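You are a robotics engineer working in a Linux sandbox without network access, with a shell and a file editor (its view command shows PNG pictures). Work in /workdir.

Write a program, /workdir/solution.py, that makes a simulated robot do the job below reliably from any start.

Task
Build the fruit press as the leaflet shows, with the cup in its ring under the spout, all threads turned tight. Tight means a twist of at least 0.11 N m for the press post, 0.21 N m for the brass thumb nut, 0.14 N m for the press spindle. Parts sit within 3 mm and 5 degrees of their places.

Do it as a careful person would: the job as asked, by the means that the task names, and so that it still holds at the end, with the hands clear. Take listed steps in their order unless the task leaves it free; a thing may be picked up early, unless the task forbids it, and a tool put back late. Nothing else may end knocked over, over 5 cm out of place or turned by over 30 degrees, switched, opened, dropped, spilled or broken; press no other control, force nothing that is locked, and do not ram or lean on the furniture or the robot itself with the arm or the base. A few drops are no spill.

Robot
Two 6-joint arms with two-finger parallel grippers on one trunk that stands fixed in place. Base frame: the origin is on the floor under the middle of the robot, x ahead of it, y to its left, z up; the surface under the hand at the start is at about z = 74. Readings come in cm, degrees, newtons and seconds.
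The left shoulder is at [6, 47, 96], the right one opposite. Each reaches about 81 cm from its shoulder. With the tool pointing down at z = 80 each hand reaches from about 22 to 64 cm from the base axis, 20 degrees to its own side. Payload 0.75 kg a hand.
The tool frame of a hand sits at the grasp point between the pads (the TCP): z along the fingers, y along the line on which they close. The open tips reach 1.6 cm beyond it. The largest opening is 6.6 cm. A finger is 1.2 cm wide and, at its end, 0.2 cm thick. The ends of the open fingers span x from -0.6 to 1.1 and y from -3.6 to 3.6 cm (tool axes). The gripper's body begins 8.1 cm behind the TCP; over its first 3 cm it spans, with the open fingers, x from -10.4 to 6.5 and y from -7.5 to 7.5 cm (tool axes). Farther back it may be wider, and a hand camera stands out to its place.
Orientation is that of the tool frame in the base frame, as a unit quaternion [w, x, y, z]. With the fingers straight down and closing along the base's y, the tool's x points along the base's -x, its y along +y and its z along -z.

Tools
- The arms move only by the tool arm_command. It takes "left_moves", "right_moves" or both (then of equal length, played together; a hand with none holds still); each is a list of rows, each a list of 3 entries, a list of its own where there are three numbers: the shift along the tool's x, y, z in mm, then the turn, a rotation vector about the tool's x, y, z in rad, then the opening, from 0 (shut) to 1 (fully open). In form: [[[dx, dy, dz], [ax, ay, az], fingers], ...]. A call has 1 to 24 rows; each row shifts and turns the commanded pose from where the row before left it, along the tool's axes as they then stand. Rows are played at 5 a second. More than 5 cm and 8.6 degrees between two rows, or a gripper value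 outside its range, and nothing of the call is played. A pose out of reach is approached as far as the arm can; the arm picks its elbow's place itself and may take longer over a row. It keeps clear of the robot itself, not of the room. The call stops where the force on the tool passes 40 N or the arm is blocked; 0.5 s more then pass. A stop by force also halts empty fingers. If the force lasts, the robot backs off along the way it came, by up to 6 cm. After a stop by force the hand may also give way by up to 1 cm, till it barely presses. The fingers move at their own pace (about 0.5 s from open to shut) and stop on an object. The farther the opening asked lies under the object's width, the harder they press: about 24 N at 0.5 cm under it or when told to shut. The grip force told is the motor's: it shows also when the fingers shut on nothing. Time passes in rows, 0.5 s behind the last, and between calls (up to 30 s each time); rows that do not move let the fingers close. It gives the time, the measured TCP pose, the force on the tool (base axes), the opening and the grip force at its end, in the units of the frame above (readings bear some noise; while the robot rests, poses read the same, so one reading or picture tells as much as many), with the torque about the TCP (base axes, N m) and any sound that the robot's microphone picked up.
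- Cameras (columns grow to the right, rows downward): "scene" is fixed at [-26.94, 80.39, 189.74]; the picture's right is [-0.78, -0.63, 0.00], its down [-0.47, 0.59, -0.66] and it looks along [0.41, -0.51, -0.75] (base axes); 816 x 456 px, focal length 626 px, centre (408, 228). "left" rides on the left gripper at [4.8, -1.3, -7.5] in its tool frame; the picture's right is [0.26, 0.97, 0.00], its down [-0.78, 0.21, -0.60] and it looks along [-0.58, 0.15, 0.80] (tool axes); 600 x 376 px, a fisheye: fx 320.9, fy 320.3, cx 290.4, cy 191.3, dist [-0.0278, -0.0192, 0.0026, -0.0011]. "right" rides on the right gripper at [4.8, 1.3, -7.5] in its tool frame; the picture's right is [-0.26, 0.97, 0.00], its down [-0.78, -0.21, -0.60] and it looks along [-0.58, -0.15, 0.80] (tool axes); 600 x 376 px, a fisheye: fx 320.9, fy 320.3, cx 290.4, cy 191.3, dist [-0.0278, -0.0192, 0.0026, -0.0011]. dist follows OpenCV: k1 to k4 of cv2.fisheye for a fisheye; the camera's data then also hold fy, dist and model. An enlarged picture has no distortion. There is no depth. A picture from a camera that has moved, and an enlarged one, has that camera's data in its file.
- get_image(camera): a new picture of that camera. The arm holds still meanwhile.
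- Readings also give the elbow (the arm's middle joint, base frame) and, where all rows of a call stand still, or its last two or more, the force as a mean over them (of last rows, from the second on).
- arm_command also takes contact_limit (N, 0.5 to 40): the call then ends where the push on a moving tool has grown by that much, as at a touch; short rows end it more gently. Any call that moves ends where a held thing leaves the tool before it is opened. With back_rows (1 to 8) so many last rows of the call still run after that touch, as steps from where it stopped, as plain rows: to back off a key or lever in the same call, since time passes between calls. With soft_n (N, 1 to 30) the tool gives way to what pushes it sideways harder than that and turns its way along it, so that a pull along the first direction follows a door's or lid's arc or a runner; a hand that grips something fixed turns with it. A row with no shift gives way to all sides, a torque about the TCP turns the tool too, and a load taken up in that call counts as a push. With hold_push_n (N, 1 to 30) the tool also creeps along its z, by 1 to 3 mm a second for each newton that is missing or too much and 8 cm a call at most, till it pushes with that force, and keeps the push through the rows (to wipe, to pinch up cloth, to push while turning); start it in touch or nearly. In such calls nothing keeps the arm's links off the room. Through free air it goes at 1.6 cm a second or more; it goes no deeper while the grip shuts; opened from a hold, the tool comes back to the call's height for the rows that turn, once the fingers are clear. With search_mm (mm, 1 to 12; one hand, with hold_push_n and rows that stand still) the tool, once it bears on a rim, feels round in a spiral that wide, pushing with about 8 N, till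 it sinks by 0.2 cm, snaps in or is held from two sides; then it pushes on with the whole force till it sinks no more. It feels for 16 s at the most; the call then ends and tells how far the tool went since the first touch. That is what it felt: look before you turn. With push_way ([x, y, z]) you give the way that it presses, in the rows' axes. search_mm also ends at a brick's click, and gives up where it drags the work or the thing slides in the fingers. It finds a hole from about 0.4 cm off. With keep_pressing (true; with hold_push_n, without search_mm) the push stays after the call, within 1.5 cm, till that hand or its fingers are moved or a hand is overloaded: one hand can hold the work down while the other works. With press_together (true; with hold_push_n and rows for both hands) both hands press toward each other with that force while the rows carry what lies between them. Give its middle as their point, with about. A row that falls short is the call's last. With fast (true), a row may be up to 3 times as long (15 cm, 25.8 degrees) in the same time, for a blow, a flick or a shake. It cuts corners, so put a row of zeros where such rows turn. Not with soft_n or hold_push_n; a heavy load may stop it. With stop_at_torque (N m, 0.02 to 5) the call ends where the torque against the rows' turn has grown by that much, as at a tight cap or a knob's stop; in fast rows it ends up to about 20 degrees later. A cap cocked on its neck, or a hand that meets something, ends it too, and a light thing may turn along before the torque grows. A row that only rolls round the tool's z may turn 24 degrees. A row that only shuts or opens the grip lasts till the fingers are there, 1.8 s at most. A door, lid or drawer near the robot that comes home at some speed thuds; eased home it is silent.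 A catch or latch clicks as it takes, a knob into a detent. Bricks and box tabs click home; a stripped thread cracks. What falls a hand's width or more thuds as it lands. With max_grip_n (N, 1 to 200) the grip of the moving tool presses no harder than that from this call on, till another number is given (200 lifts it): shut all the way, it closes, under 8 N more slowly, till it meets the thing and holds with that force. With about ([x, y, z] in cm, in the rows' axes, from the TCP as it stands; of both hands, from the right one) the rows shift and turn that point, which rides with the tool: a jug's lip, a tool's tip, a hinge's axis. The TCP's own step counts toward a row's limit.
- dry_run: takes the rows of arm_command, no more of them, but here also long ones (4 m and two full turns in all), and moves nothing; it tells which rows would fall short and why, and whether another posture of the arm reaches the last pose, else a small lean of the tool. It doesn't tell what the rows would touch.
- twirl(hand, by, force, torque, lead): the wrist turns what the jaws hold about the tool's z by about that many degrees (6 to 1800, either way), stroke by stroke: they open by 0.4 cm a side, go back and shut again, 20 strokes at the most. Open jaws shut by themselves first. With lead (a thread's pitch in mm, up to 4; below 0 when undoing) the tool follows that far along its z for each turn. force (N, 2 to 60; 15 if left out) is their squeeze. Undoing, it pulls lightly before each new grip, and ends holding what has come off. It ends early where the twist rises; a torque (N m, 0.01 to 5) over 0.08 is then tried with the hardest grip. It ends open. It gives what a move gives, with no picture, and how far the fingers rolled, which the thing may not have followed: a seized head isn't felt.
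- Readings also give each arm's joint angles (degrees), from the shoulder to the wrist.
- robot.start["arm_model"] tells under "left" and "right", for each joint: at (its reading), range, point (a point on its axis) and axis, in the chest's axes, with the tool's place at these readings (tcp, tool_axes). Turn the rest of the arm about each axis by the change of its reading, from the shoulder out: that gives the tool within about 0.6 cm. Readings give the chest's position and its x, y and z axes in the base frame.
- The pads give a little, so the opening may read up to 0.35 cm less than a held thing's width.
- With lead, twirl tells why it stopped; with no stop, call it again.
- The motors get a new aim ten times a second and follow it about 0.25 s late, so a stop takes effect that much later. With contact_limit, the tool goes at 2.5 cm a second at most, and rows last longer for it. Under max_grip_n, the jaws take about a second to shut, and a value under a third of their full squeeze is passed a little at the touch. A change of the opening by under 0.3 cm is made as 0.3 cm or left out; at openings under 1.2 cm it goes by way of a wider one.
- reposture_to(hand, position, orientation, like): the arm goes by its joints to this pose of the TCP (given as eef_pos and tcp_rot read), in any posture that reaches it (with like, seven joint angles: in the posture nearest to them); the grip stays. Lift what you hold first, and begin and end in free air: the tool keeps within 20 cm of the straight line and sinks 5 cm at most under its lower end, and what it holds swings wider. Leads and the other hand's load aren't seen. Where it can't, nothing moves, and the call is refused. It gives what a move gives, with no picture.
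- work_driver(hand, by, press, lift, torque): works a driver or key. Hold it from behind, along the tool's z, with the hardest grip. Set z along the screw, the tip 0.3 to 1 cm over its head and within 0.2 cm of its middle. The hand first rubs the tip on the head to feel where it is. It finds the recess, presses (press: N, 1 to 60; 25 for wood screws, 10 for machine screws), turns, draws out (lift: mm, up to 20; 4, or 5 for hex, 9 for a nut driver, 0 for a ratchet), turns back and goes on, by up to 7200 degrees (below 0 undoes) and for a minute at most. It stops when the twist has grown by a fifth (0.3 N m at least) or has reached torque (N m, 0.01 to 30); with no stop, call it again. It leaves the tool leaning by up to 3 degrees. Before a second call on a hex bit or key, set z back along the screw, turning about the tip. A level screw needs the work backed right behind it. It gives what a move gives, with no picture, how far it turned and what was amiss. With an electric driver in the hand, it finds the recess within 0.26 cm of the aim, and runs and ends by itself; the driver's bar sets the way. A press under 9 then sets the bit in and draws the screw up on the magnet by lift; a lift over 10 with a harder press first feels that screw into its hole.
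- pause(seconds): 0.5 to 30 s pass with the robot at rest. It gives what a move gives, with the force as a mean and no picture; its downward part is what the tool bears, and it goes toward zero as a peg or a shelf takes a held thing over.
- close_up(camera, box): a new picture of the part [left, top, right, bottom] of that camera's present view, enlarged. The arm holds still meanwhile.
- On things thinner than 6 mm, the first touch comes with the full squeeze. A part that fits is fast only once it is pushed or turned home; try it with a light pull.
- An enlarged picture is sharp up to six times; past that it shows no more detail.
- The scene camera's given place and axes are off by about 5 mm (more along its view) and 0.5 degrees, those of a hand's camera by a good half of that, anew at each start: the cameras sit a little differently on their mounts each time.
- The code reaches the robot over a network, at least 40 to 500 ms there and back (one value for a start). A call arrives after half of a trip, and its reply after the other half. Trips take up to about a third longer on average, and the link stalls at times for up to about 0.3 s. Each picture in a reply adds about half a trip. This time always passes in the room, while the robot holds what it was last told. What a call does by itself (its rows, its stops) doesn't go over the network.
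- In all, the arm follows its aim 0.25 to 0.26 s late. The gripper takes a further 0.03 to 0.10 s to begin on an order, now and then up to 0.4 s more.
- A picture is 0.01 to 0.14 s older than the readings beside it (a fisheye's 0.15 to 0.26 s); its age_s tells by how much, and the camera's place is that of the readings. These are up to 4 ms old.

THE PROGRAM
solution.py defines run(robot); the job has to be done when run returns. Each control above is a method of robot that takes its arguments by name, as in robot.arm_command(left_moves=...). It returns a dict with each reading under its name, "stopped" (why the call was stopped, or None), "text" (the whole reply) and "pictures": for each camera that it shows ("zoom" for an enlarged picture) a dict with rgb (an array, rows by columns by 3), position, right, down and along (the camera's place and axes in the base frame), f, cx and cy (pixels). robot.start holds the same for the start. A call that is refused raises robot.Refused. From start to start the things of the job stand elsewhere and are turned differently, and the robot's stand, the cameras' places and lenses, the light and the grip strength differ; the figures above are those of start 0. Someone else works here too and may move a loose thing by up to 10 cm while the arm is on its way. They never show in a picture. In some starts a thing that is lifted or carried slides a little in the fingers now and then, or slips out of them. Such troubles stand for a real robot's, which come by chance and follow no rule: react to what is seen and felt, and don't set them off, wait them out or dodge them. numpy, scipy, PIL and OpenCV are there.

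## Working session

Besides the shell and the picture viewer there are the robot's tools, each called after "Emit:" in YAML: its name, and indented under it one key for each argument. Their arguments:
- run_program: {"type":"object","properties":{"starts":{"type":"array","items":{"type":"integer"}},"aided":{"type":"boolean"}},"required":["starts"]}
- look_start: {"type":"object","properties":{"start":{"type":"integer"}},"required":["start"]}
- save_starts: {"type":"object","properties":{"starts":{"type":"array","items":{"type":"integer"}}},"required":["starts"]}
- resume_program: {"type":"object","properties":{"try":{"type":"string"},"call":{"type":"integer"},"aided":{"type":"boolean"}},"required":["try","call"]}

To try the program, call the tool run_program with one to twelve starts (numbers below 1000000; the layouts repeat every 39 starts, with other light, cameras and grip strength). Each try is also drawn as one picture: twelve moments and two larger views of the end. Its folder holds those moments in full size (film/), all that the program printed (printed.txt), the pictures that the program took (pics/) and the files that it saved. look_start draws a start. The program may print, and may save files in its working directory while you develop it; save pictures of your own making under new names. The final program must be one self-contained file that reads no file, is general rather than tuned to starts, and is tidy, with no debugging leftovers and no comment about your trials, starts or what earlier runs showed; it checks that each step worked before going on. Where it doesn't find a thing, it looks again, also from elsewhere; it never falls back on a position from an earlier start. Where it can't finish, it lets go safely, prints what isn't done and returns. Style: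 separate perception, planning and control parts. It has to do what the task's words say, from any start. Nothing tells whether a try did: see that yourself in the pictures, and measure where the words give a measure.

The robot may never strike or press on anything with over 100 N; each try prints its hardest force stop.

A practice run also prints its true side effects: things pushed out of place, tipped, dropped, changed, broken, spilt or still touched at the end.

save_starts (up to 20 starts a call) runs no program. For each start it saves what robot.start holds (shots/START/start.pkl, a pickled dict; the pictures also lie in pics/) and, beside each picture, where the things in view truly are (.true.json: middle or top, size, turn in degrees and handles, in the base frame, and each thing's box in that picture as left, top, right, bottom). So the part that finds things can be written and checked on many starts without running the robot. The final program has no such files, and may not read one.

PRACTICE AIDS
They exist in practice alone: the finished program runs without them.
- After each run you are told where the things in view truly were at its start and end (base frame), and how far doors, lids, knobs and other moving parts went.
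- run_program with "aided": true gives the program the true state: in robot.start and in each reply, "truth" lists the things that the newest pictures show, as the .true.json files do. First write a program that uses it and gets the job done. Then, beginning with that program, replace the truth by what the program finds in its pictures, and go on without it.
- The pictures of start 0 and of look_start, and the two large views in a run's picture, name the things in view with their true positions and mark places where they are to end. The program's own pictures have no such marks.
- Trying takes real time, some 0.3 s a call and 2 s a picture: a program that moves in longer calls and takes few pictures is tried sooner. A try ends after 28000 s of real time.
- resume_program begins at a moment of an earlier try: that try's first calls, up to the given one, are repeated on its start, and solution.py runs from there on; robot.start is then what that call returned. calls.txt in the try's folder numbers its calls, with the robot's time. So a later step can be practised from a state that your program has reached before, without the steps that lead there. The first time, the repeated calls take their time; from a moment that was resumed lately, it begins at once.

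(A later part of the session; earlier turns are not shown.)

```bash
cd /workdir; cat src/g_control.py
```

```text
# ======================================================================================================================
# Control
# ======================================================================================================================

JOINT_STIFFNESS = np.array([140, 140, 140, 17.5, 17.5, 17.5])


def tool_reading(reply, hand):
    w, *axis = reply[hand + "_tcp_rot"]
    return from_twist([*reply[hand + "_eef_pos"], *(np.array(axis) / norm(axis) * 2 * math.atan2(norm(axis), w))])


def joint_reading(reply, hand):
    """The joint readings, sharpened with the finer reading of the tool's pose."""
    joints = np.delete(reply[hand + "_joint angles"], 2).astype(float)
    weights = np.array([1 / 0.01] * 3 + [1 / 0.002] * 3)
    rates = DRAWN[hand].jacobian(joints) * weights[:, None]
    error = to_twist(inv(DRAWN[hand].tool(joints)) @ tool_reading(reply, hand)) * weights
    return joints + np.linalg.solve(rates.T @ rates + np.eye(6) / 0.1 ** 2, rates.T @ error)


def usual_trail(hand, joints, load=0.0):
    """By how much the joints trail their commands when falling (first row) and rising, through friction, the arm's
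    weight and that of a load (N)."""
    tools = DRAWN[hand].tool(joints + np.degrees(0.001) * np.eye(7, 6, -1))
    own, outer = ((heights[1:] - heights[0]) / 0.001 for heights in ((tools @ shift(z=z))[:, 2, 3] for z in (-10, 1)))
    friction = [0.16, 0.05, 0.31, 0.18, 0.18, 0.2] + np.abs(own) * [0, 0.015, 0.005, 0.009, 0, 0]
    return own * [0, 0.0224, 0.0141, 0.052, 0.03, 0] + load * outer / JOINT_STIFFNESS + np.outer([-1, 1], friction)


def resampled(path, stations, marks):
    return np.stack([np.interp(marks, stations, angles) for angles in path.T], 1)


class Slipped(Stuck):
    """A load has left the fingers, last seen at some pose."""

    def __init__(self, part, frame):
        super().__init__(f"the {part.name} has left the fingers")
        self.part, self.frame = part, frame


class Arm:
    """Moves one arm along joint paths.

    Friction makes each joint trail its command, so the command leads it by what it has trailed in that direction."""

    JUMP = np.array([0.13, 0.2, 0.25, 0.45, 0.33, 0.4])
    ROW_GRAIN = np.array([0.01] * 3 + [0.0001] * 3)

    def __init__(self, robot, chain, arms):
        self.robot, self.chain, self.hand, self.arms = robot, chain, chain.hand, arms
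        self.extra_trail, self.rising = np.zeros((2, 6)), np.zeros(6, int)
        self.opening = self.sent_opening = FULL_OPENING
        self.load = self.in_tool = self.load_width = self.stopped = None
        self.in_step, self.bias = False, np.eye(4)
        self.read(robot.start)
        self.sent = tool_reading(robot.start, self.hand)

    def read(self, reply):
        self.joints, self.width = joint_reading(reply, self.hand), reply[self.hand + "_gripper_width"]
        self.force, self.torque = (np.array(reply[self.hand + key]) for key in ("_wrist_force", "_ft_torque"))

    def _take(self, reply):
        """Takes in the readings of both arms, since one that rests still creeps and may lose its load."""
        self.stopped = reply.get("stopped")
        for arm in self.arms.values():
            arm.read(reply)
        for arm in self.arms.values():
            if arm.load and arm.width < arm.load_width - 0.6:
                slipped, arm.load = Slipped(arm.load, arm.load_pose), None
                raise slipped

    @property
    def tool(self):
        return self.chain.tool(self.joints)

    @property
    def eye(self):
        return self.chain.camera(self.joints)[:3, 3]

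    @property
    def solids(self):
        return self.chain.solids(self.joints, self.width)

    @property
    def load_pose(self):
        return self.tool @ self.in_tool

    @property
    def grip(self):
        return Grip(inv(self.in_tool), self.load_width, 0)

    @property
    def load_solids(self):
        return placed(self.load_pose, self.load.shape.solids) if self.load else []

    def _trail(self, joints):
        return usual_trail(self.hand, joints, self.load.shape.weight if self.load else 0) + self.extra_trail

    def get_in_step(self):
        """Rows are steps from the robot's commanded pose, which is only known after it was given in full."""
        command = self.joints + self._trail(self.joints).mean(0)
        tool = DRAWN[self.hand].tool(command)
        try:
            reply = self.robot.reposture_to(hand=self.hand, position=tool[:3, 3].tolist(), orientation=quaternion_of(tool),
                                            like=np.insert(command, 2, 0).tolist())
        except self.robot.Refused:
            return
        self.sent, self.in_step = tool, True
        self._take(reply)

    def _play(self, commands, **options):
        """Sends commanded joint angles as rows, after one that waits for the fingers if their opening is new."""
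        sent, rows = self.sent, []
        for tool in [sent] * (self.opening != self.sent_opening) + list(DRAWN[self.hand].tool(commands)):
            far, turned = gap_between(sent, tool)
            for pieces in range(1 + int(max(far / 4.9, turned / 8.5)), 0, -1):
                step = np.round(to_twist(inv(sent) @ tool) / pieces / self.ROW_GRAIN) * self.ROW_GRAIN
                sent = sent @ from_twist(step)
                rows.append(([(10 * step[:3]).tolist(), step[3:].tolist(), min(1.0, self.opening / FULL_OPENING)], sent))
        for first in range(0, len(rows), 24):
            moves, ends = zip(*rows[first:first + 24])
            reply = self.robot.arm_command(**{self.hand + "_moves": list(moves)}, **options)
            self.sent, self.sent_opening = ends[-1], self.opening
            if reply.get("stopped"):
                self.sent, self.in_step = tool_reading(reply, self.hand), False
            self._take(reply)
            if self.stopped:
                return

    @property
    def _command(self):
        command = DRAWN[self.hand].joints_for(self.sent)
        return self.joints if np.isnan(command).any() else self.joints + wrapped(command - self.joints)

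    def _commands(self, postures):
        """The commands that bring the joints to each posture in turn."""
        commands, reached = [self._command], self.joints.copy()
        for goal in postures:
            going = np.abs(goal - reached) > 0.15 * self.JUMP
            self.rising[going], reached[going] = (goal > reached)[going], goal[going]
            commands.append(np.where(going, reached + self._trail(reached)[self.rising, range(6)], commands[-1]))
        return np.array(commands[1:])

    def _learn(self, before):
        """Takes note of how far the joints trail after a move through free air."""
        surprise = self._command - self.joints - self._trail(self.joints)[self.rising, range(6)]
        slid = (2 * self.rising - 1) * (self.joints - before) > 0.8 * self.JUMP
        self.extra_trail[self.rising, range(6)] += 0.1 * surprise.clip(-1, 1) * slid

    def follow(self, path, pace=1.0, free=True, **options):
        """Runs along a joint path, starting and ending gently. Tells whether it got to the end."""
        pieces = 1 + int(np.abs(np.diff(path, axis=0)).max() / 6)
        path = resampled(path, np.arange(len(path)), np.linspace(0, len(path) - 1, (len(path) - 1) * pieces + 1))
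        far, turned = gap_between(*(self.chain.tool(part) for part in (path[:-1], path[1:])))
        run = np.r_[0, np.cumsum(np.max([far / 3.2, turned / 6.2, np.abs(np.diff(path, axis=0)).max(1) / 9], 0))] / pace
        legs = max(1, math.ceil(run[-1] / 19))
        ramp = np.ones(1)
        while ramp.sum() < run[-1] / legs:
            ramp = np.minimum(1, 0.3 * np.minimum(np.arange(len(ramp) + 1), np.arange(len(ramp), -1, -1)) + 0.3)
        for leg in range(legs):
            marks = (leg + np.cumsum(ramp) / ramp.sum()) * run[-1] / legs
            before = self.joints
            self._play(self._commands(resampled(path, run, marks)), **options)
            if self.stopped:
                return False
            if free and self.in_step:
                self._learn(before)
        return True

    def _postures(self, tools):
        postures = self.chain.joints_for(tools)
        if not joint_room(postures).min() > -4 or np.abs(np.diff([self.joints, *postures], axis=0)).max() > 90:
            raise Stuck(f"the way is out of the {self.hand} arm's reach")
        return postures

    def trace(self, tools, pace=0.4, free=True, **options):
        """Takes the tool through a series of poses."""
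        return self.follow(np.vstack([self.joints, self._postures(tools)]), pace, free, **options)

    def line(self, goal, pace=0.4, free=True, **options):
        far, turned = gap_between(self.tool, goal)
        return self.trace(between(self.tool, goal, np.linspace(0, 1, 2 + int(far + turned / 3))[1:]), pace, free, **options)

    def venture(self, tools, pace, free=True):
        """Takes the tool through a series of poses, as far as the joints allow."""
        path = np.vstack([self.joints, self.chain.joints_for(tools)])
        able = (joint_room(path) > min(0, joint_room(self.joints) - 0.5)) & (np.abs(path - self.joints).max(1) < 120)
        able = np.minimum.accumulate(able)
        if able.sum() > 1:
            self.follow(path[able], pace, free)

    def withdraw(self, distance, pace):
        """Draws the hand back along its fingers."""
        self.venture(self.tool @ shift(z=-np.linspace(0, distance, 11)[1:]), pace)

    def approach(self, goal, back, points, within, tries=6, loose=(0, 0, 0), sunk=np.inf):
        """Slides the tool to a goal from a shift back, till points that ride with it land within some distance of
        their places, not counting a loose direction, or have sunk so far against it. Tells how far off they are.

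        A sticking joint cannot creep, so each correction takes a new run-up."""
        loose, aim = np.array(loose, float), goal
        for attempt in range(tries):
            shares = [1, 1, 0.65, 0.3, 0] if attempt else [1, 0.65, 0.3, 0]
            self._play(self._commands(self._postures(pose(np.outer(shares, back)) @ aim)))
            short = loose @ (self.tool - goal)[:3, 3]
            landed = pose(-short * loose) @ self.tool
            misses = moved(landed, points) - moved(goal, points)
            off = norm(misses - np.outer(misses @ loose, loose), axis=1).max()
            note("approach", attempt, off=off, miss=(moved(self.tool, points) - moved(goal, points)).mean(0), force=self.force)
            if off < within or -short > sunk or self.stopped or attempt == tries - 1:
                break
            aim = aim @ from_twist(0.55 * to_twist(inv(landed) @ goal))
        self.bias = inv(goal) @ aim
        return off

    def relax(self):
        """Takes the push off whatever the tool leans on, leaving the joints where they are."""
        self._play((self.joints + self._trail(self.joints).mean(0))[None])

    def push(self, point, force):
        """Leans on something with a point of the tool, with about some force, by bending the soft joints."""
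        torques = (moved(self.chain.tool(self.joints + np.degrees(0.001) * np.eye(6)), point) - moved(self.tool, point)) @ force / 0.001
        trail = self._trail(self.joints)
        command = self.joints + trail.mean(0) + np.ptp(trail, axis=0) / 2 * np.tanh(torques / JOINT_STIFFNESS / 0.3)
        self._play(np.linspace(self._command, command + torques / JOINT_STIFFNESS, 5)[1:])

    def open_to(self, opening, **options):
        self.opening, self.sent_opening = opening, None
        self._play(np.zeros((0, 6)), **options)
```

```bash
cd /workdir; cat src/e_scene.py
```

```text
# ======================================================================================================================
# Perception: what is where
# ======================================================================================================================

class Part:
    """A thing of the job. It stands free at a pose, or has a seat in a rack or the press, or is held in a hand.

    If it is missing, it has only the pose at which it was last seen."""

    def __init__(self, name, shape):
        self.name, self.shape = name, shape
        self.pose = self.rack = self.seat = self.target = self.taken_at = self.last_seen = None

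    @property
    def solids(self):
        return [] if self.pose is None else placed(self.pose, self.shape.solids)


class World:
    """All that is known about the bench."""

    def __init__(self, calibration):
        self.calibration = calibration
        self.base = Part("base", BASE)
        self.stave_rack, self.post_rack = Part("stave rack", STAVE_RACK), Part("post rack", POST_RACK)
        self.staves = self._racked("stave", STAVE, self.stave_rack, STAVE_SEATS)
        self.posts = self._racked("post", POST, self.post_rack, POST_SEATS)
        self.nuts = self._racked("nut", NUT, self.post_rack, NUT_SEATS)
        self.hoop, self.ram, self.yoke = Part("hoop", HOOP), Part("ram", RAM), Part("yoke", YOKE)
        self.spindle, self.cup, self.leaflet = Part("spindle", SPINDLE), Part("cup", CUP), Part("leaflet", LEAFLET)
        self.loose = [self.stave_rack, self.post_rack, self.hoop, self.ram, self.yoke, self.cup, self.leaflet, self.spindle]
        self.parts = [self.base, *self.loose, *self.staves, *self.posts, *self.nuts]
        self.surveyed = False

    @staticmethod
    def _racked(name, shape, rack, seats):
        parts = [Part(f"{name} {k + 1}", shape) for k in range(len(seats))]
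        for part, seat in zip(parts, seats):
            part.rack, part.seat = rack, seat
        return parts

    @property
    def press(self):
        return self.calibration.press

    def contents(self, rack):
        return [part for part in self.parts if part.rack is rack]

    def shape_of(self, part):
        """A part's shape with whatever stands in it."""
        return part.shape.joined([(inner.shape, inner.seat) for inner in self.contents(part)])

    def put(self, part, frame):
        part.pose = frame
        for inner in self.contents(part):
            inner.pose = None if frame is None else frame @ inner.seat

    def build_in(self, part, seat, target):
        part.rack, part.seat, part.pose, part.target = self.base, seat, self.press @ seat, target

    def take_out(self, part, frame):
        """Takes note that a part is in no seat, but has this pose."""
        part.rack = part.seat = part.target = None
        self.put(part, frame)

    def settle(self, part, frame, target):
        """Takes note of where a part is seen, in its place or not."""
        self.take_out(part, frame)
        if target.holds(part.shape, inv(self.press) @ frame):
            self.build_in(part, inv(self.press) @ frame, target)

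    def lose(self, part, frame):
        part.last_seen = frame
        self.take_out(part, None)

    @property
    def missing(self):
        return [part for part in self.parts if part.last_seen is not None]

    def seated(self, target):
        return next((part for part in self.parts if part.target is target), None)

    def supply(self, shape):
        """The parts of a shape that are still to be built in; one that has come out of its rack goes first."""
        parts = [part for part in self.parts if part.shape is shape and not part.target]
        return [part for part in parts if not part.rack][:1] or parts

    def part_solids(self, without=()):
        self.put(self.base, self.press)
        return [solid for part in self.parts if part not in without for solid in part.solids]

    def obstacles(self, without=()):
        """Everything that an arm has to keep off, with all the room that parts not yet found might fill."""
        x, y = self.press[:2, 3]
        solids = room_solids(self.press) + self.part_solids(without)
        solids += [tube(17, (0, 14), frame=standing(*part.last_seen[:2, 3], TABLE)) for part in self.missing]
        if not self.surveyed:
            solids.append(block((0, 200), both(200), (0, TABLE + 17)))
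        if self.leaflet.pose is None:
            solids.append(block((x + 17, 200), (y - 60, y + 5), (0, TABLE + 27)))
        return solids


Finding = namedtuple("Finding", "pose support share")
NOTHING = Finding(np.eye(4), 0.0, 0.0)
UPRIGHT, LYING, FOUND = spread([0.6, 0.6, 0.12], [0.3, 0.3, 3]), spread([0.6, 0.6, 0.5], [10, 6, 4]), 0.42

# How far a load may be from where the fingers took it, ever wider: its slide, its lean toward a pad and its swing.
LOAD_DOUBTS = (0.25, 1.2, 3), (0.3, 1.2, 7), (0.6, 3, 14), (0.8, 5, 25)


def footprint(picture, bench):
    """The middle and half sizes of the piece of the bench (lowest and highest corner) that a picture shows."""
    cells = np.stack([*grid(*(np.arange(bench[0][i], bench[1][i] + 1, 2.0) for i in (0, 1))), ], 1)
    cells = cells[picture.shows(np.eye(4), np.c_[cells, np.full(len(cells), TABLE + 2)])]
    return ((cells.min(0) + cells.max(0)) / 2, np.ptp(cells, axis=0) / 2 + 3) if len(cells) > 20 else None


def finding_in(picture, shape, guess, doubt):
    """How well a shape, fitted near a guess, agrees with the edges and colours of one picture."""
    fit = fit_shape([picture], shape, guess, doubt)
    share = fit.seen / len(shape.edges)
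    return Finding(fit.pose, fit.support * min(1, 0.2 + colour_support(picture, shape, fit.pose)), share * (fit.seen >= 20))


def confirmed(pictures, shape, guess, doubt):
    """Fits a shape in each picture by itself, as the cameras' poses disagree a little, and blends what they find."""
    findings = [finding_in(picture, shape, guess, doubt) for picture in pictures]
    supports, shares = np.array([finding[1:] for finding in findings]).T
    weights = shares * supports ** 4 + 1e-9
    twist = weights @ to_twist(inv(guess) @ np.array([finding.pose for finding in findings])) / weights.sum()
    return Finding(guess @ from_twist(twist), shares ** 2 @ supports / ((shares ** 2).sum() + 0.02), shares.sum())


def find_shape(pictures, shape, bench, taken=(), levels=(TABLE,), doubt=UPRIGHT, yaws=None):
    """The pose on a piece of the bench, clear of some solids, at which a shape agrees best with some pictures."""
    leads, taken, balls = [], Solids(taken), balls_in(shape.solids)
    for picture in pictures:
        area = footprint(picture, bench)
        for level in levels if area else ():
            leads += [(*lead, picture) for lead in likely_places(picture, shape, area, yaws, level, count=3)]
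    leads = [lead for lead in leads if (bench[0] < lead[1][:2, 3]).all() and (lead[1][:2, 3] < bench[1]).all()
             and taken.clearance(moved(lead[1], balls[:, :3])[None], balls[:, 3], 1) > -1.3]
    findings = [finding_in(picture, shape, guess, doubt) for _, guess, picture in sorted(leads, key=lambda lead: -lead[0])[:10]]
    distinct = []
    for finding in sorted(findings, key=lambda finding: -finding.support * finding.share / (finding.share + 0.1)):
        if len(distinct) < 3 and all(norm(finding.pose[:3, 3] - other[:3, 3]) > 1.5 for other in distinct):
            distinct.append(finding.pose)
    return max((confirmed(pictures, shape, guess, doubt) for guess in distinct), key=lambda found: found.support, default=NOTHING)


class Eyes:
    """Takes pictures with the hands' cameras and keeps the calibration and the world up to date with them."""

    def __init__(self, robot, world, arms):
        self.robot, self.world, self.arms, self.calibration = robot, world, arms, world.calibration
        self.zoom = Zoom(robot.start["pictures"]["left"])
        self.scene = self.press_in_scene = None

    def _aim(self, picture, without=()):
        """Gives a picture its camera's true pose and all that may hide something from it, but for some parts."""
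        without = [inner for part in without for inner in (part, *self.world.contents(part))]
        if picture.anchored is None:
            picture.camera = self.arms[picture.hand].chain.camera(picture.joints)
        else:
            picture.camera = self.world.press @ picture.anchored
        picture.hiders = picture.robot_solids + room_solids(self.world.press)[1:2] + self.world.part_solids(without)
        picture.hiders += [solid for part, solids in picture.loads if part not in without for solid in solids]
        return picture

    def photograph(self, hand, points, margin=0.04, without=()):
        """An enlarged picture that holds some points."""
        arm, mount = self.arms[hand], self.arms[hand].chain.mount
        box = self.zoom.box_for(moved(inv(arm.tool @ mount), points), margin)
        picture = Picture(self.robot.close_up(camera=hand, box=box)["pictures"]["zoom"])
        picture.hand, picture.joints, picture.anchored = hand, arm.joints, None
        for sign in (1, -1):
            picture.cover(moved(inv(mount), finger_corners(arm.width, sign, (1.7, -4.4, -5.6))), 0.012 * picture.focal)
        picture.robot_solids = [solid for other in self.arms.values() if other is not arm
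                                for solid in other.solids]
        picture.loads = [(other.load, other.load_solids) for other in self.arms.values() if other.load]
        return self._aim(picture, without)

    def _from_scene(self, data):
        """A picture of the scene camera, with the arms covered up."""
        picture = Picture(data)
        for solid in (solid for arm in self.arms.values() for solid in arm.solids):
            picture.cover(moved(inv(picture.camera), corners_of(solid)), 1)
        picture.hand, picture.robot_solids, picture.loads = "scene", [], []
        return picture

    def overview(self, reply):
        """Finds the press roughly in the picture of the scene camera. Tells whether that worked."""
        self.scene = self._from_scene(reply["pictures"]["scene"])
        found = find_shape([self.scene], BASE, np.array([(25, -25), (72, 35)]), doubt=spread([1, 1, 0.3], [0.4, 0.4, 3]),
                           yaws=np.arange(-20, 21, 4.0))
        if found.support > 0.25:
            self.calibration.expect(found.pose[:2, 3], 2.0 if found.support > 0.55 else 4.0)
        return found.support > 0.55

    def align_scene(self):
        """Measures where the scene camera takes the press to be, once the press's true place is known."""
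        self.press_in_scene = press = self.world.press
        fit = fit_shape([self.overlook(press[:3, 3], 18)], BASE, press, spread([1.5, 1.5, 0.7], [0.4, 0.4, 1]))
        note("scene", support=fit.support, err=to_twist(inv(press) @ fit.pose))
        if fit.support > 0.5:
            self.press_in_scene = fit.pose

    def overlook(self, place, within):
        """An enlarged piece of the scene camera's view that shows the bench round a place."""
        points = corners_of(block(both(within), both(within), (0, within), standing(*place[:2], TABLE)))
        pixels = self.scene.pixels(moved(inv(self.scene.stated), points)).clip(0, self.scene.size).astype(int)
        box = [*pixels.min(0).tolist(), *pixels.max(0).tolist()]
        picture = self._from_scene(self.robot.close_up(camera="scene", box=box)["pictures"]["zoom"])
        picture.anchored = inv(self.press_in_scene) @ picture.stated
        return picture

    def sight_press(self, hand):
        """Looks at the press and calibrates with it. Tells whether it was seen."""
        calibration, arm = self.calibration, self.arms[hand]
        doubt = calibration.doubt(hand, arm.joints)
        off = math.sqrt(np.trace(doubt[:3, :3])) + 10 * math.sqrt(np.trace(doubt[3:, 3:]))
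        corners = [corners_of(solid) for solid in BASE.solids if off > 0.3 or solid[0][2, 3] > 2]
        picture = self.photograph(hand, moved(calibration.press, np.vstack(corners)), 0.02 + min(0.3, off / 50), [self.world.base])
        fit = fit_shape([picture], BASE, calibration.press, 2 * doubt)
        if fit.support < 0.7 and off > 0.25:
            area, yaws = (calibration.press[:3, 3], min(30, 3 + 2 * off)), yaw_of(calibration.press) + np.arange(-9, 10, 3.0)
            leads = [lead for lift in (-3, -1.5, 0, 1.5, 3) for lead in likely_places(picture, BASE, area, yaws, TABLE + lift, 0.4, 2)]
            fits = [fit_shape([picture], BASE, guess, spread(1, 3)) for _, guess in sorted(leads, key=lambda lead: -lead[0])[:3]]
            fit = max([fit, *fits], key=lambda fit: fit.support * (fit.seen >= 60))
        note("press", hand, off=off, support=fit.support, seen=fit.seen, err=to_twist(inv(calibration.press) @ fit.pose) * [1, 1, 1, 57, 57, 57], show=(picture, BASE, fit.pose), quiet=off < 0.3 and fit.support > 0.7)
        if fit.seen < 60 or fit.support < (0.7 if off > 0.25 else 0.55):
            return False
        calibration.add(hand, arm.joints, inv(picture.camera) @ fit.pose, fit.information)
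        return True

    def at_press(self, hand, points):
        """A close picture of some points by the press, its camera anchored to the press as it shows there."""
        world, picture = self.world, self.photograph(hand, points, 0.15, [self.world.base])
        shape, doubt = world.shape_of(world.base), self.calibration.doubt(hand, picture.joints)
        fit = fit_shape([picture], shape, world.press, 3 * doubt)
        note("anchor", hand, support=fit.support, seen=fit.seen, err=to_twist(inv(world.press) @ fit.pose) * [1, 1, 1, 57, 57, 57], show=(picture, shape, fit.pose))
        if fit.seen >= 40 and fit.support > 0.45:
            seen = inv(picture.camera) @ fit.pose
            if fit.support > 0.6:
                self.calibration.add(hand, picture.joints, seen, fit.information)
            picture.anchored = inv(seen)
        return picture

    def measure(self, part, pictures, guess, doubts):
        """The pose of a part that is about where it is guessed to be, or None. A wider doubt has to pay off."""
        pictures, fit = [self._aim(picture, [part]) for picture in pictures], None
        for doubt in doubts:
            if fit is None or fit.support < 0.75:
                wider = fit_shape(pictures, part.shape, guess, doubt)
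                fit = wider if fit is None or (wider.support > fit.support + 0.05 and wider.seen > 0.7 * fit.seen) else fit
        for picture in pictures:
            note("measure", part.name, picture.hand, support=fit.support, seen=fit.seen, err=to_twist(inv(guess) @ fit.pose) * [1, 1, 1, 57, 57, 57], show=(picture, part.shape, fit.pose))
        return fit.pose if fit.seen >= 12 and fit.support > part.shape.least_support else None

    def measure_load(self, arm, pictures):
        """Measures how a hand holds its load. Tells whether the load was seen."""
        guess, pads = arm.load_pose, arm.tool @ shift(PAD_MIDDLE, 0, 1.0)
        seen = self.measure(arm.load, pictures, guess, [spread_about(guess, pads, [slide, 0.1, slide], [lean, swing, 1.2])
                                                        for slide, lean, swing in LOAD_DOUBTS])
        if seen is not None:
            arm.in_tool = inv(arm.tool) @ seen
        return seen is not None

    def locate(self, hand, part):
        """Looks closely at a part, and at the rack that it stands in. Tells whether it is still about there."""
        world = self.world
        picture = self.photograph(hand, moved(part.pose, part.shape.corners), 0.25 if part.rack else 0.1)
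        if part.rack:
            stages = [(part.rack, world.shape_of(part.rack), [0.6, 0.6, 0.12], [0.3, 0.3, 3]),
                      (part, part.shape, [0.1, 0.1, 0.05], [1.5, 1.5, 2])]
        elif lean_of(part.pose) < 20:
            stages = [(part, part.shape, [0.6, 0.6, 0.12], [1, 1, 3])]
        else:
            stages = [(part, part.shape, [0.4, 0.4, 0.08], [1, 1, 3])]
        for seen, shape, shifts, degrees in stages:
            doubt = spread_about(seen.pose, pose(moved(seen.pose, seen.shape.middle)), shifts, degrees)
            fit = fit_shape([self._aim(picture, [seen])], shape, seen.pose, doubt)
            note("locate", seen.name, support=fit.support, seen=fit.seen, err=to_twist(inv(seen.pose) @ fit.pose) * [1, 1, 1, 57, 57, 57], show=(picture, shape, fit.pose))
            if fit.seen < 12 or fit.support < part.shape.least_support - 0.05:
                return False
            world.put(seen, fit.pose)
        return True

    def locate_load(self, arm, holder):
        """The pose at which one hand's camera sees the other hand's load, or None."""
        guess, part = holder.load_pose, holder.load
        picture = self.photograph(arm.hand, moved(guess, part.shape.corners), 0.1)
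        return self.measure(part, [picture], guess, [spread_about(guess, holder.tool, shifts, degrees)
                                                     for shifts, degrees in ((0.3, 2), (0.5, 5))])

    def scan(self, hand):
        """A wide picture of what lies beyond the fingers."""
        return self.photograph(hand, moved(self.arms[hand].chain.camera(self.arms[hand].joints), [(-0.65, -1.1, 1), (0.65, 0.2, 1)]), 0)

    def search(self, part, pictures, near=None, guesses=()):
        """The pose at which some pictures show a loose part: at a guessed one, near a place or anywhere; or None."""
        world, middle = self.world, self.world.press[:2, 3]
        bench = (middle - [25, 63], middle + [40, 63]) if near is None else (near[:2] - 14, near[:2] + 14)
        pictures, taken = [self._aim(picture, [part]) for picture in pictures], world.part_solids([part, *world.contents(part)])
        findings = [confirmed(pictures, part.shape, guess, spread([0.4, 0.4, 0.4], [2, 2, 3])) for guess in guesses]
        levels = (TABLE, TABLE + BOARD_TOP)
        if part is world.spindle:
            findings.append(self._racked_spindle(pictures))
        else:
            yaws = np.arange(-40, 41, 2.0) if part is world.leaflet else None
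            findings.append(find_shape(pictures, world.shape_of(part), bench, taken, levels[:1 + world.surveyed], yaws=yaws))
        for rest in part.shape.rests if world.surveyed or part is world.spindle else ():
            found = find_shape(pictures, part.shape.laid(rest), bench, taken, levels, LYING)
            findings.append(found._replace(pose=found.pose @ rest))
        found = max(findings, key=lambda found: found.support)
        note("search", part.name, supports=np.array([f.support for f in findings]), at=found.pose[:3, 3], yaw=yaw_of(found.pose), lean=lean_of(found.pose), show=(pictures[-1], part.shape, found.pose) if world.surveyed else None)
        return found.pose if found.support > FOUND else None

    def _racked_spindle(self, pictures):
        if self.world.post_rack.pose is None:
            return NOTHING
        upright, doubt = self.world.post_rack.pose @ SPINDLE_SEAT, spread([0.4, 0.4, 0.15], [1, 1, 10])
        picture = max(pictures, key=lambda picture: picture.shows(upright, SPINDLE.edges[:, :3]).sum())
        turned = [finding_in(picture, SPINDLE, upright @ turn("z", yaw), doubt) for yaw in range(0, 180, 20)]
        return confirmed(pictures, SPINDLE, max(turned, key=lambda found: found.support).pose, doubt)
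```

```bash
cd /workdir; cat dev/harness.py dev/e30.py dev/use.sh dev/ed.py dev/sh.py dev/t32.py dev/t62.py; sed -n 1,312p src/d_vision.py | grep -n "def \|^class "
```

```text
"""dev: logging proxy. exec'd after the src modules."""
import pickle,time,os,glob,json
class Logged:
    def __init__(s,robot,base=0):
        s.__dict__.update(_r=robot,calls=[],start=robot.start,Refused=robot.Refused,base=base,t=robot.start.get('t',0),last=robot.start)
    def __getattr__(s,name):
        if name.startswith('_'): raise AttributeError(name)
        f=getattr(s._r,name)
        def call(**kw):
            r=f(**kw); e={k:v for k,v in r.items() if k!='pictures'}
            e['pictures']={c:{**p,'rgb':cv2.imencode('.png',p['rgb'],[cv2.IMWRITE_PNG_COMPRESSION,1])[1]} for c,p in (r.get('pictures') or {}).items()}
            s.calls.append(name); s.t=r.get('t',s.t); s.last=r
            with open('calls.pkl','ab') as o: pickle.dump((name,kw,e),o)
            if r.get('stopped'): print('   STOP',s.n,r['stopped'])
            if r.get('heard'): print('   HEARD',s.n,r['heard'])
            return r
        return call
    @property
    def n(s): return s.base+len(s.calls)
def read_calls(folder):
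    out=[]
    with open(folder+'/calls.pkl','rb') as f:
        while True:
            try: out.append(pickle.load(f))
            except EOFError: return out
def unpack(e): return {**e,'pictures':{c:{**p,'rgb':cv2.imdecode(p['rgb'],1)} for c,p in e['pictures'].items()}}
NOTE={'robot':None,'k':0,'save':True,'all':False}
def note(*words,show=None,quiet=False,**values):
    r=NOTE['robot']; f=lambda v:('%.2f'%v if isinstance(v,float) else str(v.round(2) if isinstance(v,np.ndarray) else v))
    line=f"[{r.n if r else ''}] "+' '.join(map(str,words))+' '+' '.join(k+'='+f(v) for k,v in values.items())
    if show is not None and NOTE['save']:
        NOTE['k']+=1; os.makedirs('show',exist_ok=True); pic=show[0]; im=pic.rgb.copy()
        for shape,frame in zip(show[1::2],show[2::2]):
            P=shape.outline(moved(inv(frame),pic.camera[:3,3]))[0]; P=P[pic.shows(frame,P,shape.solids)]
            for u in pic.pixels(moved(inv(pic.camera)@frame,P)): cv2.circle(im,tuple(np.round(u*16).astype(int).tolist()),14,(0,255,255),-1,cv2.LINE_AA,4)
        cv2.drawContours(im,cv2.findContours(pic.covered,cv2.RETR_EXTERNAL,cv2.CHAIN_APPROX_SIMPLE)[0],-1,(255,0,255),1)
        cv2.imwrite('show/%04d_%s.jpg'%(r.n if r else NOTE['k'],'_'.join(map(str,words)).replace(' ','')),im[...,::-1],[cv2.IMWRITE_JPEG_QUALITY,88])
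    if NOTE['save']:
        with open('notes.txt','a') as o: o.write(line+'\n')
    if NOTE['all']: print(line)
def save_state(job,name):
    r=job.robot
    class P(pickle.Pickler):
        def persistent_id(s,o):
            if o is r: return 'robot'
            if isinstance(o,Zoom): return 'zoom'
            for k,v in globals().items():
                if isinstance(v,Shape) and v is o: return k
            if isinstance(o,Target):
                for k,(_,t) in enumerate(STEPS):
                    if t is o: return k
        def reducer_override(s,o):
            if type(o).__name__ in ('Job','Arm','World','Eyes','Part','Calibration','Chain'): return (dict,(),None,None,iter({**o.__dict__,'__cls':type(o).__name__}.items()))
            if isinstance(o,Picture) and o is not job.eyes.scene: return (type(None),())
            if isinstance(o,Picture): return (dict,(),None,None,iter({'__cls':'Picture',**{k:getattr(o,k) for k in ('stated','focal','centre','size')}}.items()))
            if isinstance(o,tuple) and hasattr(o,'_fields'): return (dict,([('__nt',type(o).__name__),('v',list(o))],))
            return NotImplemented
    os.makedirs('state',exist_ok=True)
    with open(f'state/{r.n}_{name}.pkl','wb') as f: P(f).dump(job)
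def load_state(path,robot):
    class U(pickle.Unpickler):
        def persistent_load(s,k): return STEPS[k][1] if isinstance(k,int) else robot if k=='robot' else Zoom(pickle.load(open('/workdir/shots/0/start.pkl','rb'))['pictures']['left']) if k=='zoom' else globals()[k]
    memo={}
    def fix(o):
        if id(o) in memo: return memo[id(o)]
        if isinstance(o,dict) and '__cls' in o:
            n=memo[id(o)]=object.__new__(globals()[o['__cls']]); n.__dict__.update({k:fix(v) for k,v in o.items() if k!='__cls'}); return n
        if isinstance(o,dict) and '__nt' in o: return globals()[o['__nt']](*map(fix,o['v']))
        if isinstance(o,dict): n=memo[id(o)]={}; n.update({k:fix(v) for k,v in o.items()}); return n
        if isinstance(o,list): n=memo[id(o)]=[]; n.extend(map(fix,o)); return n
        return o
    root=U(open(path,'rb')).load(); return fix(root)
def true_things(reply):
    t=reply['truth']; t=t.get('scene',t) if isinstance(t,dict) else t
    return t['things'] if isinstance(t,dict) else t
def put_truth(W,things):
    by={}
    for o in things: by.setdefault(o['name'],[]).append(o)
    for name,p in (('basket hoop',W.hoop),('pressing ram',W.ram),('press yoke',W.yoke),('enamel juice cup',W.cup)):
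        if name in by: o=by[name][0]; W.put(p,standing(*o['centre'][:2],74,o['yaw']+(0 if name!='basket hoop' else 0)))
    if len(by.get('oak stave',[]))==10: W.put(W.stave_rack,standing(*np.mean([o['centre'] for o in by['oak stave']],0)[:2],74,by['oak stave'][0]['yaw']))
    if 'press post' in by: o=by['press post'][0]; W.put(W.post_rack,standing(*o['centre'][:2],74,o['yaw'])@shift(10.5))
def pack_picture(p):
    d={k:v for k,v in p.__dict__.items() if k not in('light','colours','rgb','covered','loads')}
    return d,cv2.imencode('.png',p.rgb,[cv2.IMWRITE_PNG_COMPRESSION,1])[1],cv2.imencode('.png',p.covered)[1]
def unpack_picture(t):
    p=object.__new__(Picture); p.__dict__.update(t[0]); p.rgb=cv2.imdecode(t[1],1); p.covered=cv2.imdecode(t[2],0)
    p.light=cv2.GaussianBlur((p.rgb/np.float32(128))**np.float32(2.2),(0,0),0.8); return p
def dump_case(tag,pictures,**kw):
    if NOTE['save']:
        os.makedirs('cases',exist_ok=True); r=NOTE['robot']
        pickle.dump(dict(kw,pictures=[pack_picture(p) for p in pictures]),open('cases/%04d_%s.pkl'%(r.n,tag.replace(' ','')),'wb'))
def load_case(path):
    c=pickle.load(open(path,'rb')); c['pictures']=[unpack_picture(t) for t in c['pictures']]; return c
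_measure=Eyes.measure
def _dumping_measure(s,part,pictures,guess,*a,**k):
    out=_measure(s,part,pictures,guess,*a,**k); arm=[x for x in s.arms.values() if x.load is part]
    dump_case(('held_' if arm else 'placed_')+part.name,pictures,guess=guess,args=a,out=out,tool=arm[0].tool if arm else None,press=s.world.press); return out
Eyes.measure=_dumping_measure
class Replay:
    class Refused(Exception): pass
    class End(Exception): pass
    def __init__(s,folder,n): s.log=read_calls(folder); s.n=n; s.last=unpack(s.log[n-1][2]); s.start=s.last
    def __getattr__(s,name):
        if name.startswith('_'): raise AttributeError(name)
        def call(**kw):
            if s.n>=len(s.log) or s.log[s.n][0]!=name: raise s.End(f'{s.n} {name}')
            s.n+=1; s.last=unpack(s.log[s.n-1][2]); return s.last
        return call
def replay(folder,state):
    path=glob.glob(folder+'/state/'+state+'*')[0]
    r=NOTE['robot']=Replay(folder,int(os.path.basename(path).split('_')[0])); return r,load_state(path,r)
import traceback
def tr(robot,name):
    if 'truth' not in robot.last: return None
    o=[o for o in true_things(robot.last) if o['name']==name]
    return (o[0]['centre'],o[0]['yaw'],o[0]['tilt']) if o else None
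_run,_install,_survey=run,Job.install,Job.survey
def _timed(f,name):
    def g(job,*a):
        t=job.robot.t; n=name(*a)
        try: f(job,*a)
        except Exception as e:
            print('\n FAIL',n,job.robot.n,end=' '); save_state(job,'stuck'+n)
            if not isinstance(e,(Stuck,job.robot.Refused)): print(traceback.format_exc()[-1100:])
            raise
        print(n,'%d'%(job.robot.t-t),end='; '); save_state(job,n); note('DONE',n)
    return g
Job.install=_timed(_install,lambda s,t:t.name.replace('stave at ','s').replace(' degrees','').replace(' ',''))
Job.survey=_timed(_survey,lambda:'survey')
def run(robot):
    NOTE['robot']=robot=Logged(robot); t0=time.process_time()
    _run(robot); print('\ncalls',robot.n,'cpu %d'%(time.process_time()-t0))
#!/bin/bash
# dev solution.py = src + harness + given experiment files
cd /workdir; cat src/*.py dev/harness.py "$@" > solution.py; echo "np.set_printoptions(suppress=True,linewidth=200,precision=2)" >> solution.py; python dev/lint.py solution.py
def sub(path,old,new,count=1):
    path='/workdir/src/'+path if '/' not in path else path
    s=open(path).read(); assert s.count(old)>=1,(path,old); assert count!=1 or s.count(old)==1,(path,old,s.count(old)); open(path,'w').write(s.replace(old,new))
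def cut(path,first,last,new):
    """replace from marker first up to (not incl.) marker last (None = end)"""
    path='/workdir/src/'+path if '/' not in path else path
    s=open(path).read(); a=s.index(first); b=len(s) if last is None else s.index(last,a); open(path,'w').write(s[:a]+new+s[b:])
import sys,glob,cv2
sys.path.insert(0,'/workdir/tools')
from mont import mont
run=sorted(glob.glob(f'/workdir/runs/{int(sys.argv[1].split(":")[0]):03d}_start'+(sys.argv[1].split(':')[1] if ':' in sys.argv[1] else '*')))[0]
n=int(sys.argv[2]); s=float(sys.argv[3]); fs=[]
for p in sys.argv[4:]:
    a,_,b=p.partition('_'); fs+=sorted(glob.glob(f'{run}/show/{int(a):04d}_{b}*' if a.isdigit() else f'{run}/show/*{p}*'))
mont([cv2.imread(f)[...,::-1] for f in fs],'/tmp/m.png',n,s,[f.split('/')[-1][:-4] for f in fs]); print(len(fs))
exec(open('/workdir/dev/lib.py').read())
folder,name,a,b=sys.argv[1],sys.argv[2],int(sys.argv[3]),int(sys.argv[4])
for i,(n,kw,e) in list(enumerate(read_calls(folder)))[a:b]:
    o=[(o['centre'],o['yaw'],o['tilt']) for o in true_things(e) if name in o['name']]
    print(i+1,n,e.get('t'),o[:2],e.get('left_eef_pos'),e.get('left_gripper_width'),e.get('right_eef_pos'),e.get('right_gripper_width'))
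exec(open('/workdir/dev/lib.py').read())
folder,hand,a,b=sys.argv[1],sys.argv[2],int(sys.argv[3]),int(sys.argv[4])
for i,(n,kw,e) in list(enumerate(read_calls(folder)))[a:b]:
    if hand+'_eef_pos' in e: print(i+1,n,e['t'],e[hand+'_eef_pos'],e[hand+'_gripper_width'],'F',e[hand+'_wrist_force'],'T',e[hand+'_ft_torque'],e[hand+'_joint angles'],e.get('stopped'))
8:class Picture:
11:    def __init__(self, data):
21:    def pixels(self, points):
25:    def cover(self, corners, margin):
31:    def shows(self, frame, points, solids=()):
43:    def colours(self):
51:        def above(value, low, high):
61:    def profiles(self, pixels, normals, signs, steps):
74:    def edges_across(self, pixels, normals, signs, reach):
84:def sureness(contrast):
88:def projected(pictures, shape, frame):
107:def likely_twists(pictures, shape, guess, doubt, count):
135:def refine(pictures, shape, guess, prior, frame):
152:def fit_shape(pictures, shape, guess, doubt):
156:    def merit(fit):
167:def colour_support(picture, shape, frame):
177:def likely_places(picture, shape, area, yaws=None, level=TABLE, cell=0.3, count=4):
189:    def layer(z):
222:def fisheye_slopes(lens, pixels):
231:class Zoom:
234:    def __init__(self, lens):
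242:    def box_for(self, points, margin):
251:class Calibration:
261:    def __init__(self, mounts):
267:    def press(self):
270:    def expect(self, place, within):
274:    def _misses(self, hand, joints, seen):
278:        def miss(values):
287:    def doubt(self, hand, joints):
293:    def add(self, hand, joints, seen, information):
```

```bash
cd /workdir; grep -n "DONE\|trouble\|pick\|closed\|lifted" runs/037_start19/notes.txt | tail -14; tail -30 runs/037_start19/notes.txt | cut -c1-220
```

```text
304:[348] lifted rise=[ 0.15 -0.09  3.05] force=[ 0.8 -2.  -2.6]
319:[360] DONE s90 
320:[360] pick hoop right cost=0.97 width=1.53 at=[1.96 6.01 1.1 ] tilt=4.98
323:[366] closed hoop width=1.44 wanted=1.53 error=[-0.1  -0.05 -0.01 -0.28  0.15 -0.08] grip=26.10
324:[367] lifted rise=[-0.06  0.03  2.44] force=[ 1.6  0.4 -5. ]
341:[383] DONE hoop 
342:[383] pick ram left cost=0.74 width=2.90 at=[ 0.14  0.   10.16] tilt=44.92
345:[390] closed ram width=2.81 wanted=2.90 error=[-0.04 -0.12  0.08  0.33 -0.11 -0.05] grip=26.20
346:[391] lifted rise=[-0.18  0.07  2.74] force=[ 1.  -0.3 -2.7]
366:[410] DONE ram 
367:[410] pick post 2 right cost=0.58 width=1.80 at=[ 0.   0.  10.3] tilt=39.88
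371:[415] closed post 2 width=1.71 wanted=1.80 error=[-0.05 -0.   -0.06 -0.14  0.06 -0.18] grip=26.30
372:[416] lifted rise=[ 0.03 -0.06  2.96] force=[ 1.3  0.4 -4.9]
375:[418] trouble the post 2 has left the fingers 
[391] lifted rise=[-0.18  0.07  2.74] force=[ 1.  -0.3 -2.7]
[391] seat ram cost=0.40 seat=0
[391] side view merit=24.83 stay=False sight=[ -8.6  -14.9   16.95] across=0.67
[395] anchor left support=0.61 seen=164 err=[ 0.03  0.01 -0.06 -0.06 -0.03 -0.01]
[396] anchor right support=0.60 seen=530 err=[-0.06  0.01 -0.01 -0.1   0.09  0.08]
[396] measure ram left support=0.69 seen=285 err=[ 0.11  0.13  0.14  0.6  -0.85  0.01]
[396] measure ram right support=0.69 seen=285 err=[ 0.11  0.13  0.14  0.6  -0.85  0.01]
[398] approach 0 off=0.19 miss=[ 0.06 -0.17  0.25] force=[-0.2  0.1 -0.2]
[399] approach 1 off=0.15 miss=[ 0.09 -0.08  0.25] force=[-0.7  0.4 -1.1]
[400] approach 2 off=0.21 miss=[ 0.13 -0.12  0.3 ] force=[ 0.5 -0.5  1. ]
[401] approach 3 off=0.31 miss=[0.11 0.24 0.23] force=[ 0.3 -1.3 -0.4]
[402] approach 4 off=0.11 miss=[-0.11 -0.    0.24] force=[-1.5  0.1  0.2]
[403] pushed goal=1.06 lag=0.24 at=[-0.16 -0.13  1.11  0.08 -0.05 -0.12] force=[-0.1  0.  -0.2]
[404] pushed goal=-0.25 lag=0.24 at=[-0.08 -0.1   0.06 -0.07 -0.23 -0.32] force=[-1.9  1.5  2.2]
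[408] side view merit=-1.86 stay=True sight=[ -8.76 -15.08  28.86] across=0.49
[409] anchor left support=0.67 seen=639 err=[-0.   -0.02 -0.02 -0.08 -0.01 -0.03]
[410] anchor right support=0.57 seen=795 err=[-0.03 -0.04  0.   -0.08  0.05  0.11]
[410] measure ram left support=0.75 seen=155 err=[-0.03 -0.15 -0.01 -0.08  0.05 -0.  ]
[410] measure ram right support=0.75 seen=155 err=[-0.03 -0.15 -0.01 -0.08  0.05 -0.  ]
[410] placed ram off=[-0.03 -0.15 -0.01 -0.08  0.05 -0.  ] at=[-0.03 -0.15  5.67] yaw=-0.00
[410] DONE ram 
[410] pick post 2 right cost=0.58 width=1.80 at=[ 0.   0.  10.3] tilt=39.88
[412] locate post rack support=0.87 seen=195 err=[ 0.05 -0.07 -0.12  0.1  -0.07 -0.07]
[412] locate post 2 support=0.93 seen=80 err=[-0.01  0.01  0.01 -0.03  0.02  0.  ]
[414] approach 0 off=0.08 miss=[0.   0.   0.08] force=[-1.9 -0.1  0. ]
[415] closed post 2 width=1.71 wanted=1.80 error=[-0.05 -0.   -0.06 -0.14  0.06 -0.18] grip=26.30
[416] lifted rise=[ 0.03 -0.06  2.96] force=[ 1.3  0.4 -4.9]
[416] seat left post cost=0.28 seat=0
[416] side view merit=23.71 stay=False sight=[-1.44 20.28 13.04] across=0.59
[418] trouble the post 2 has left the fingers 
```

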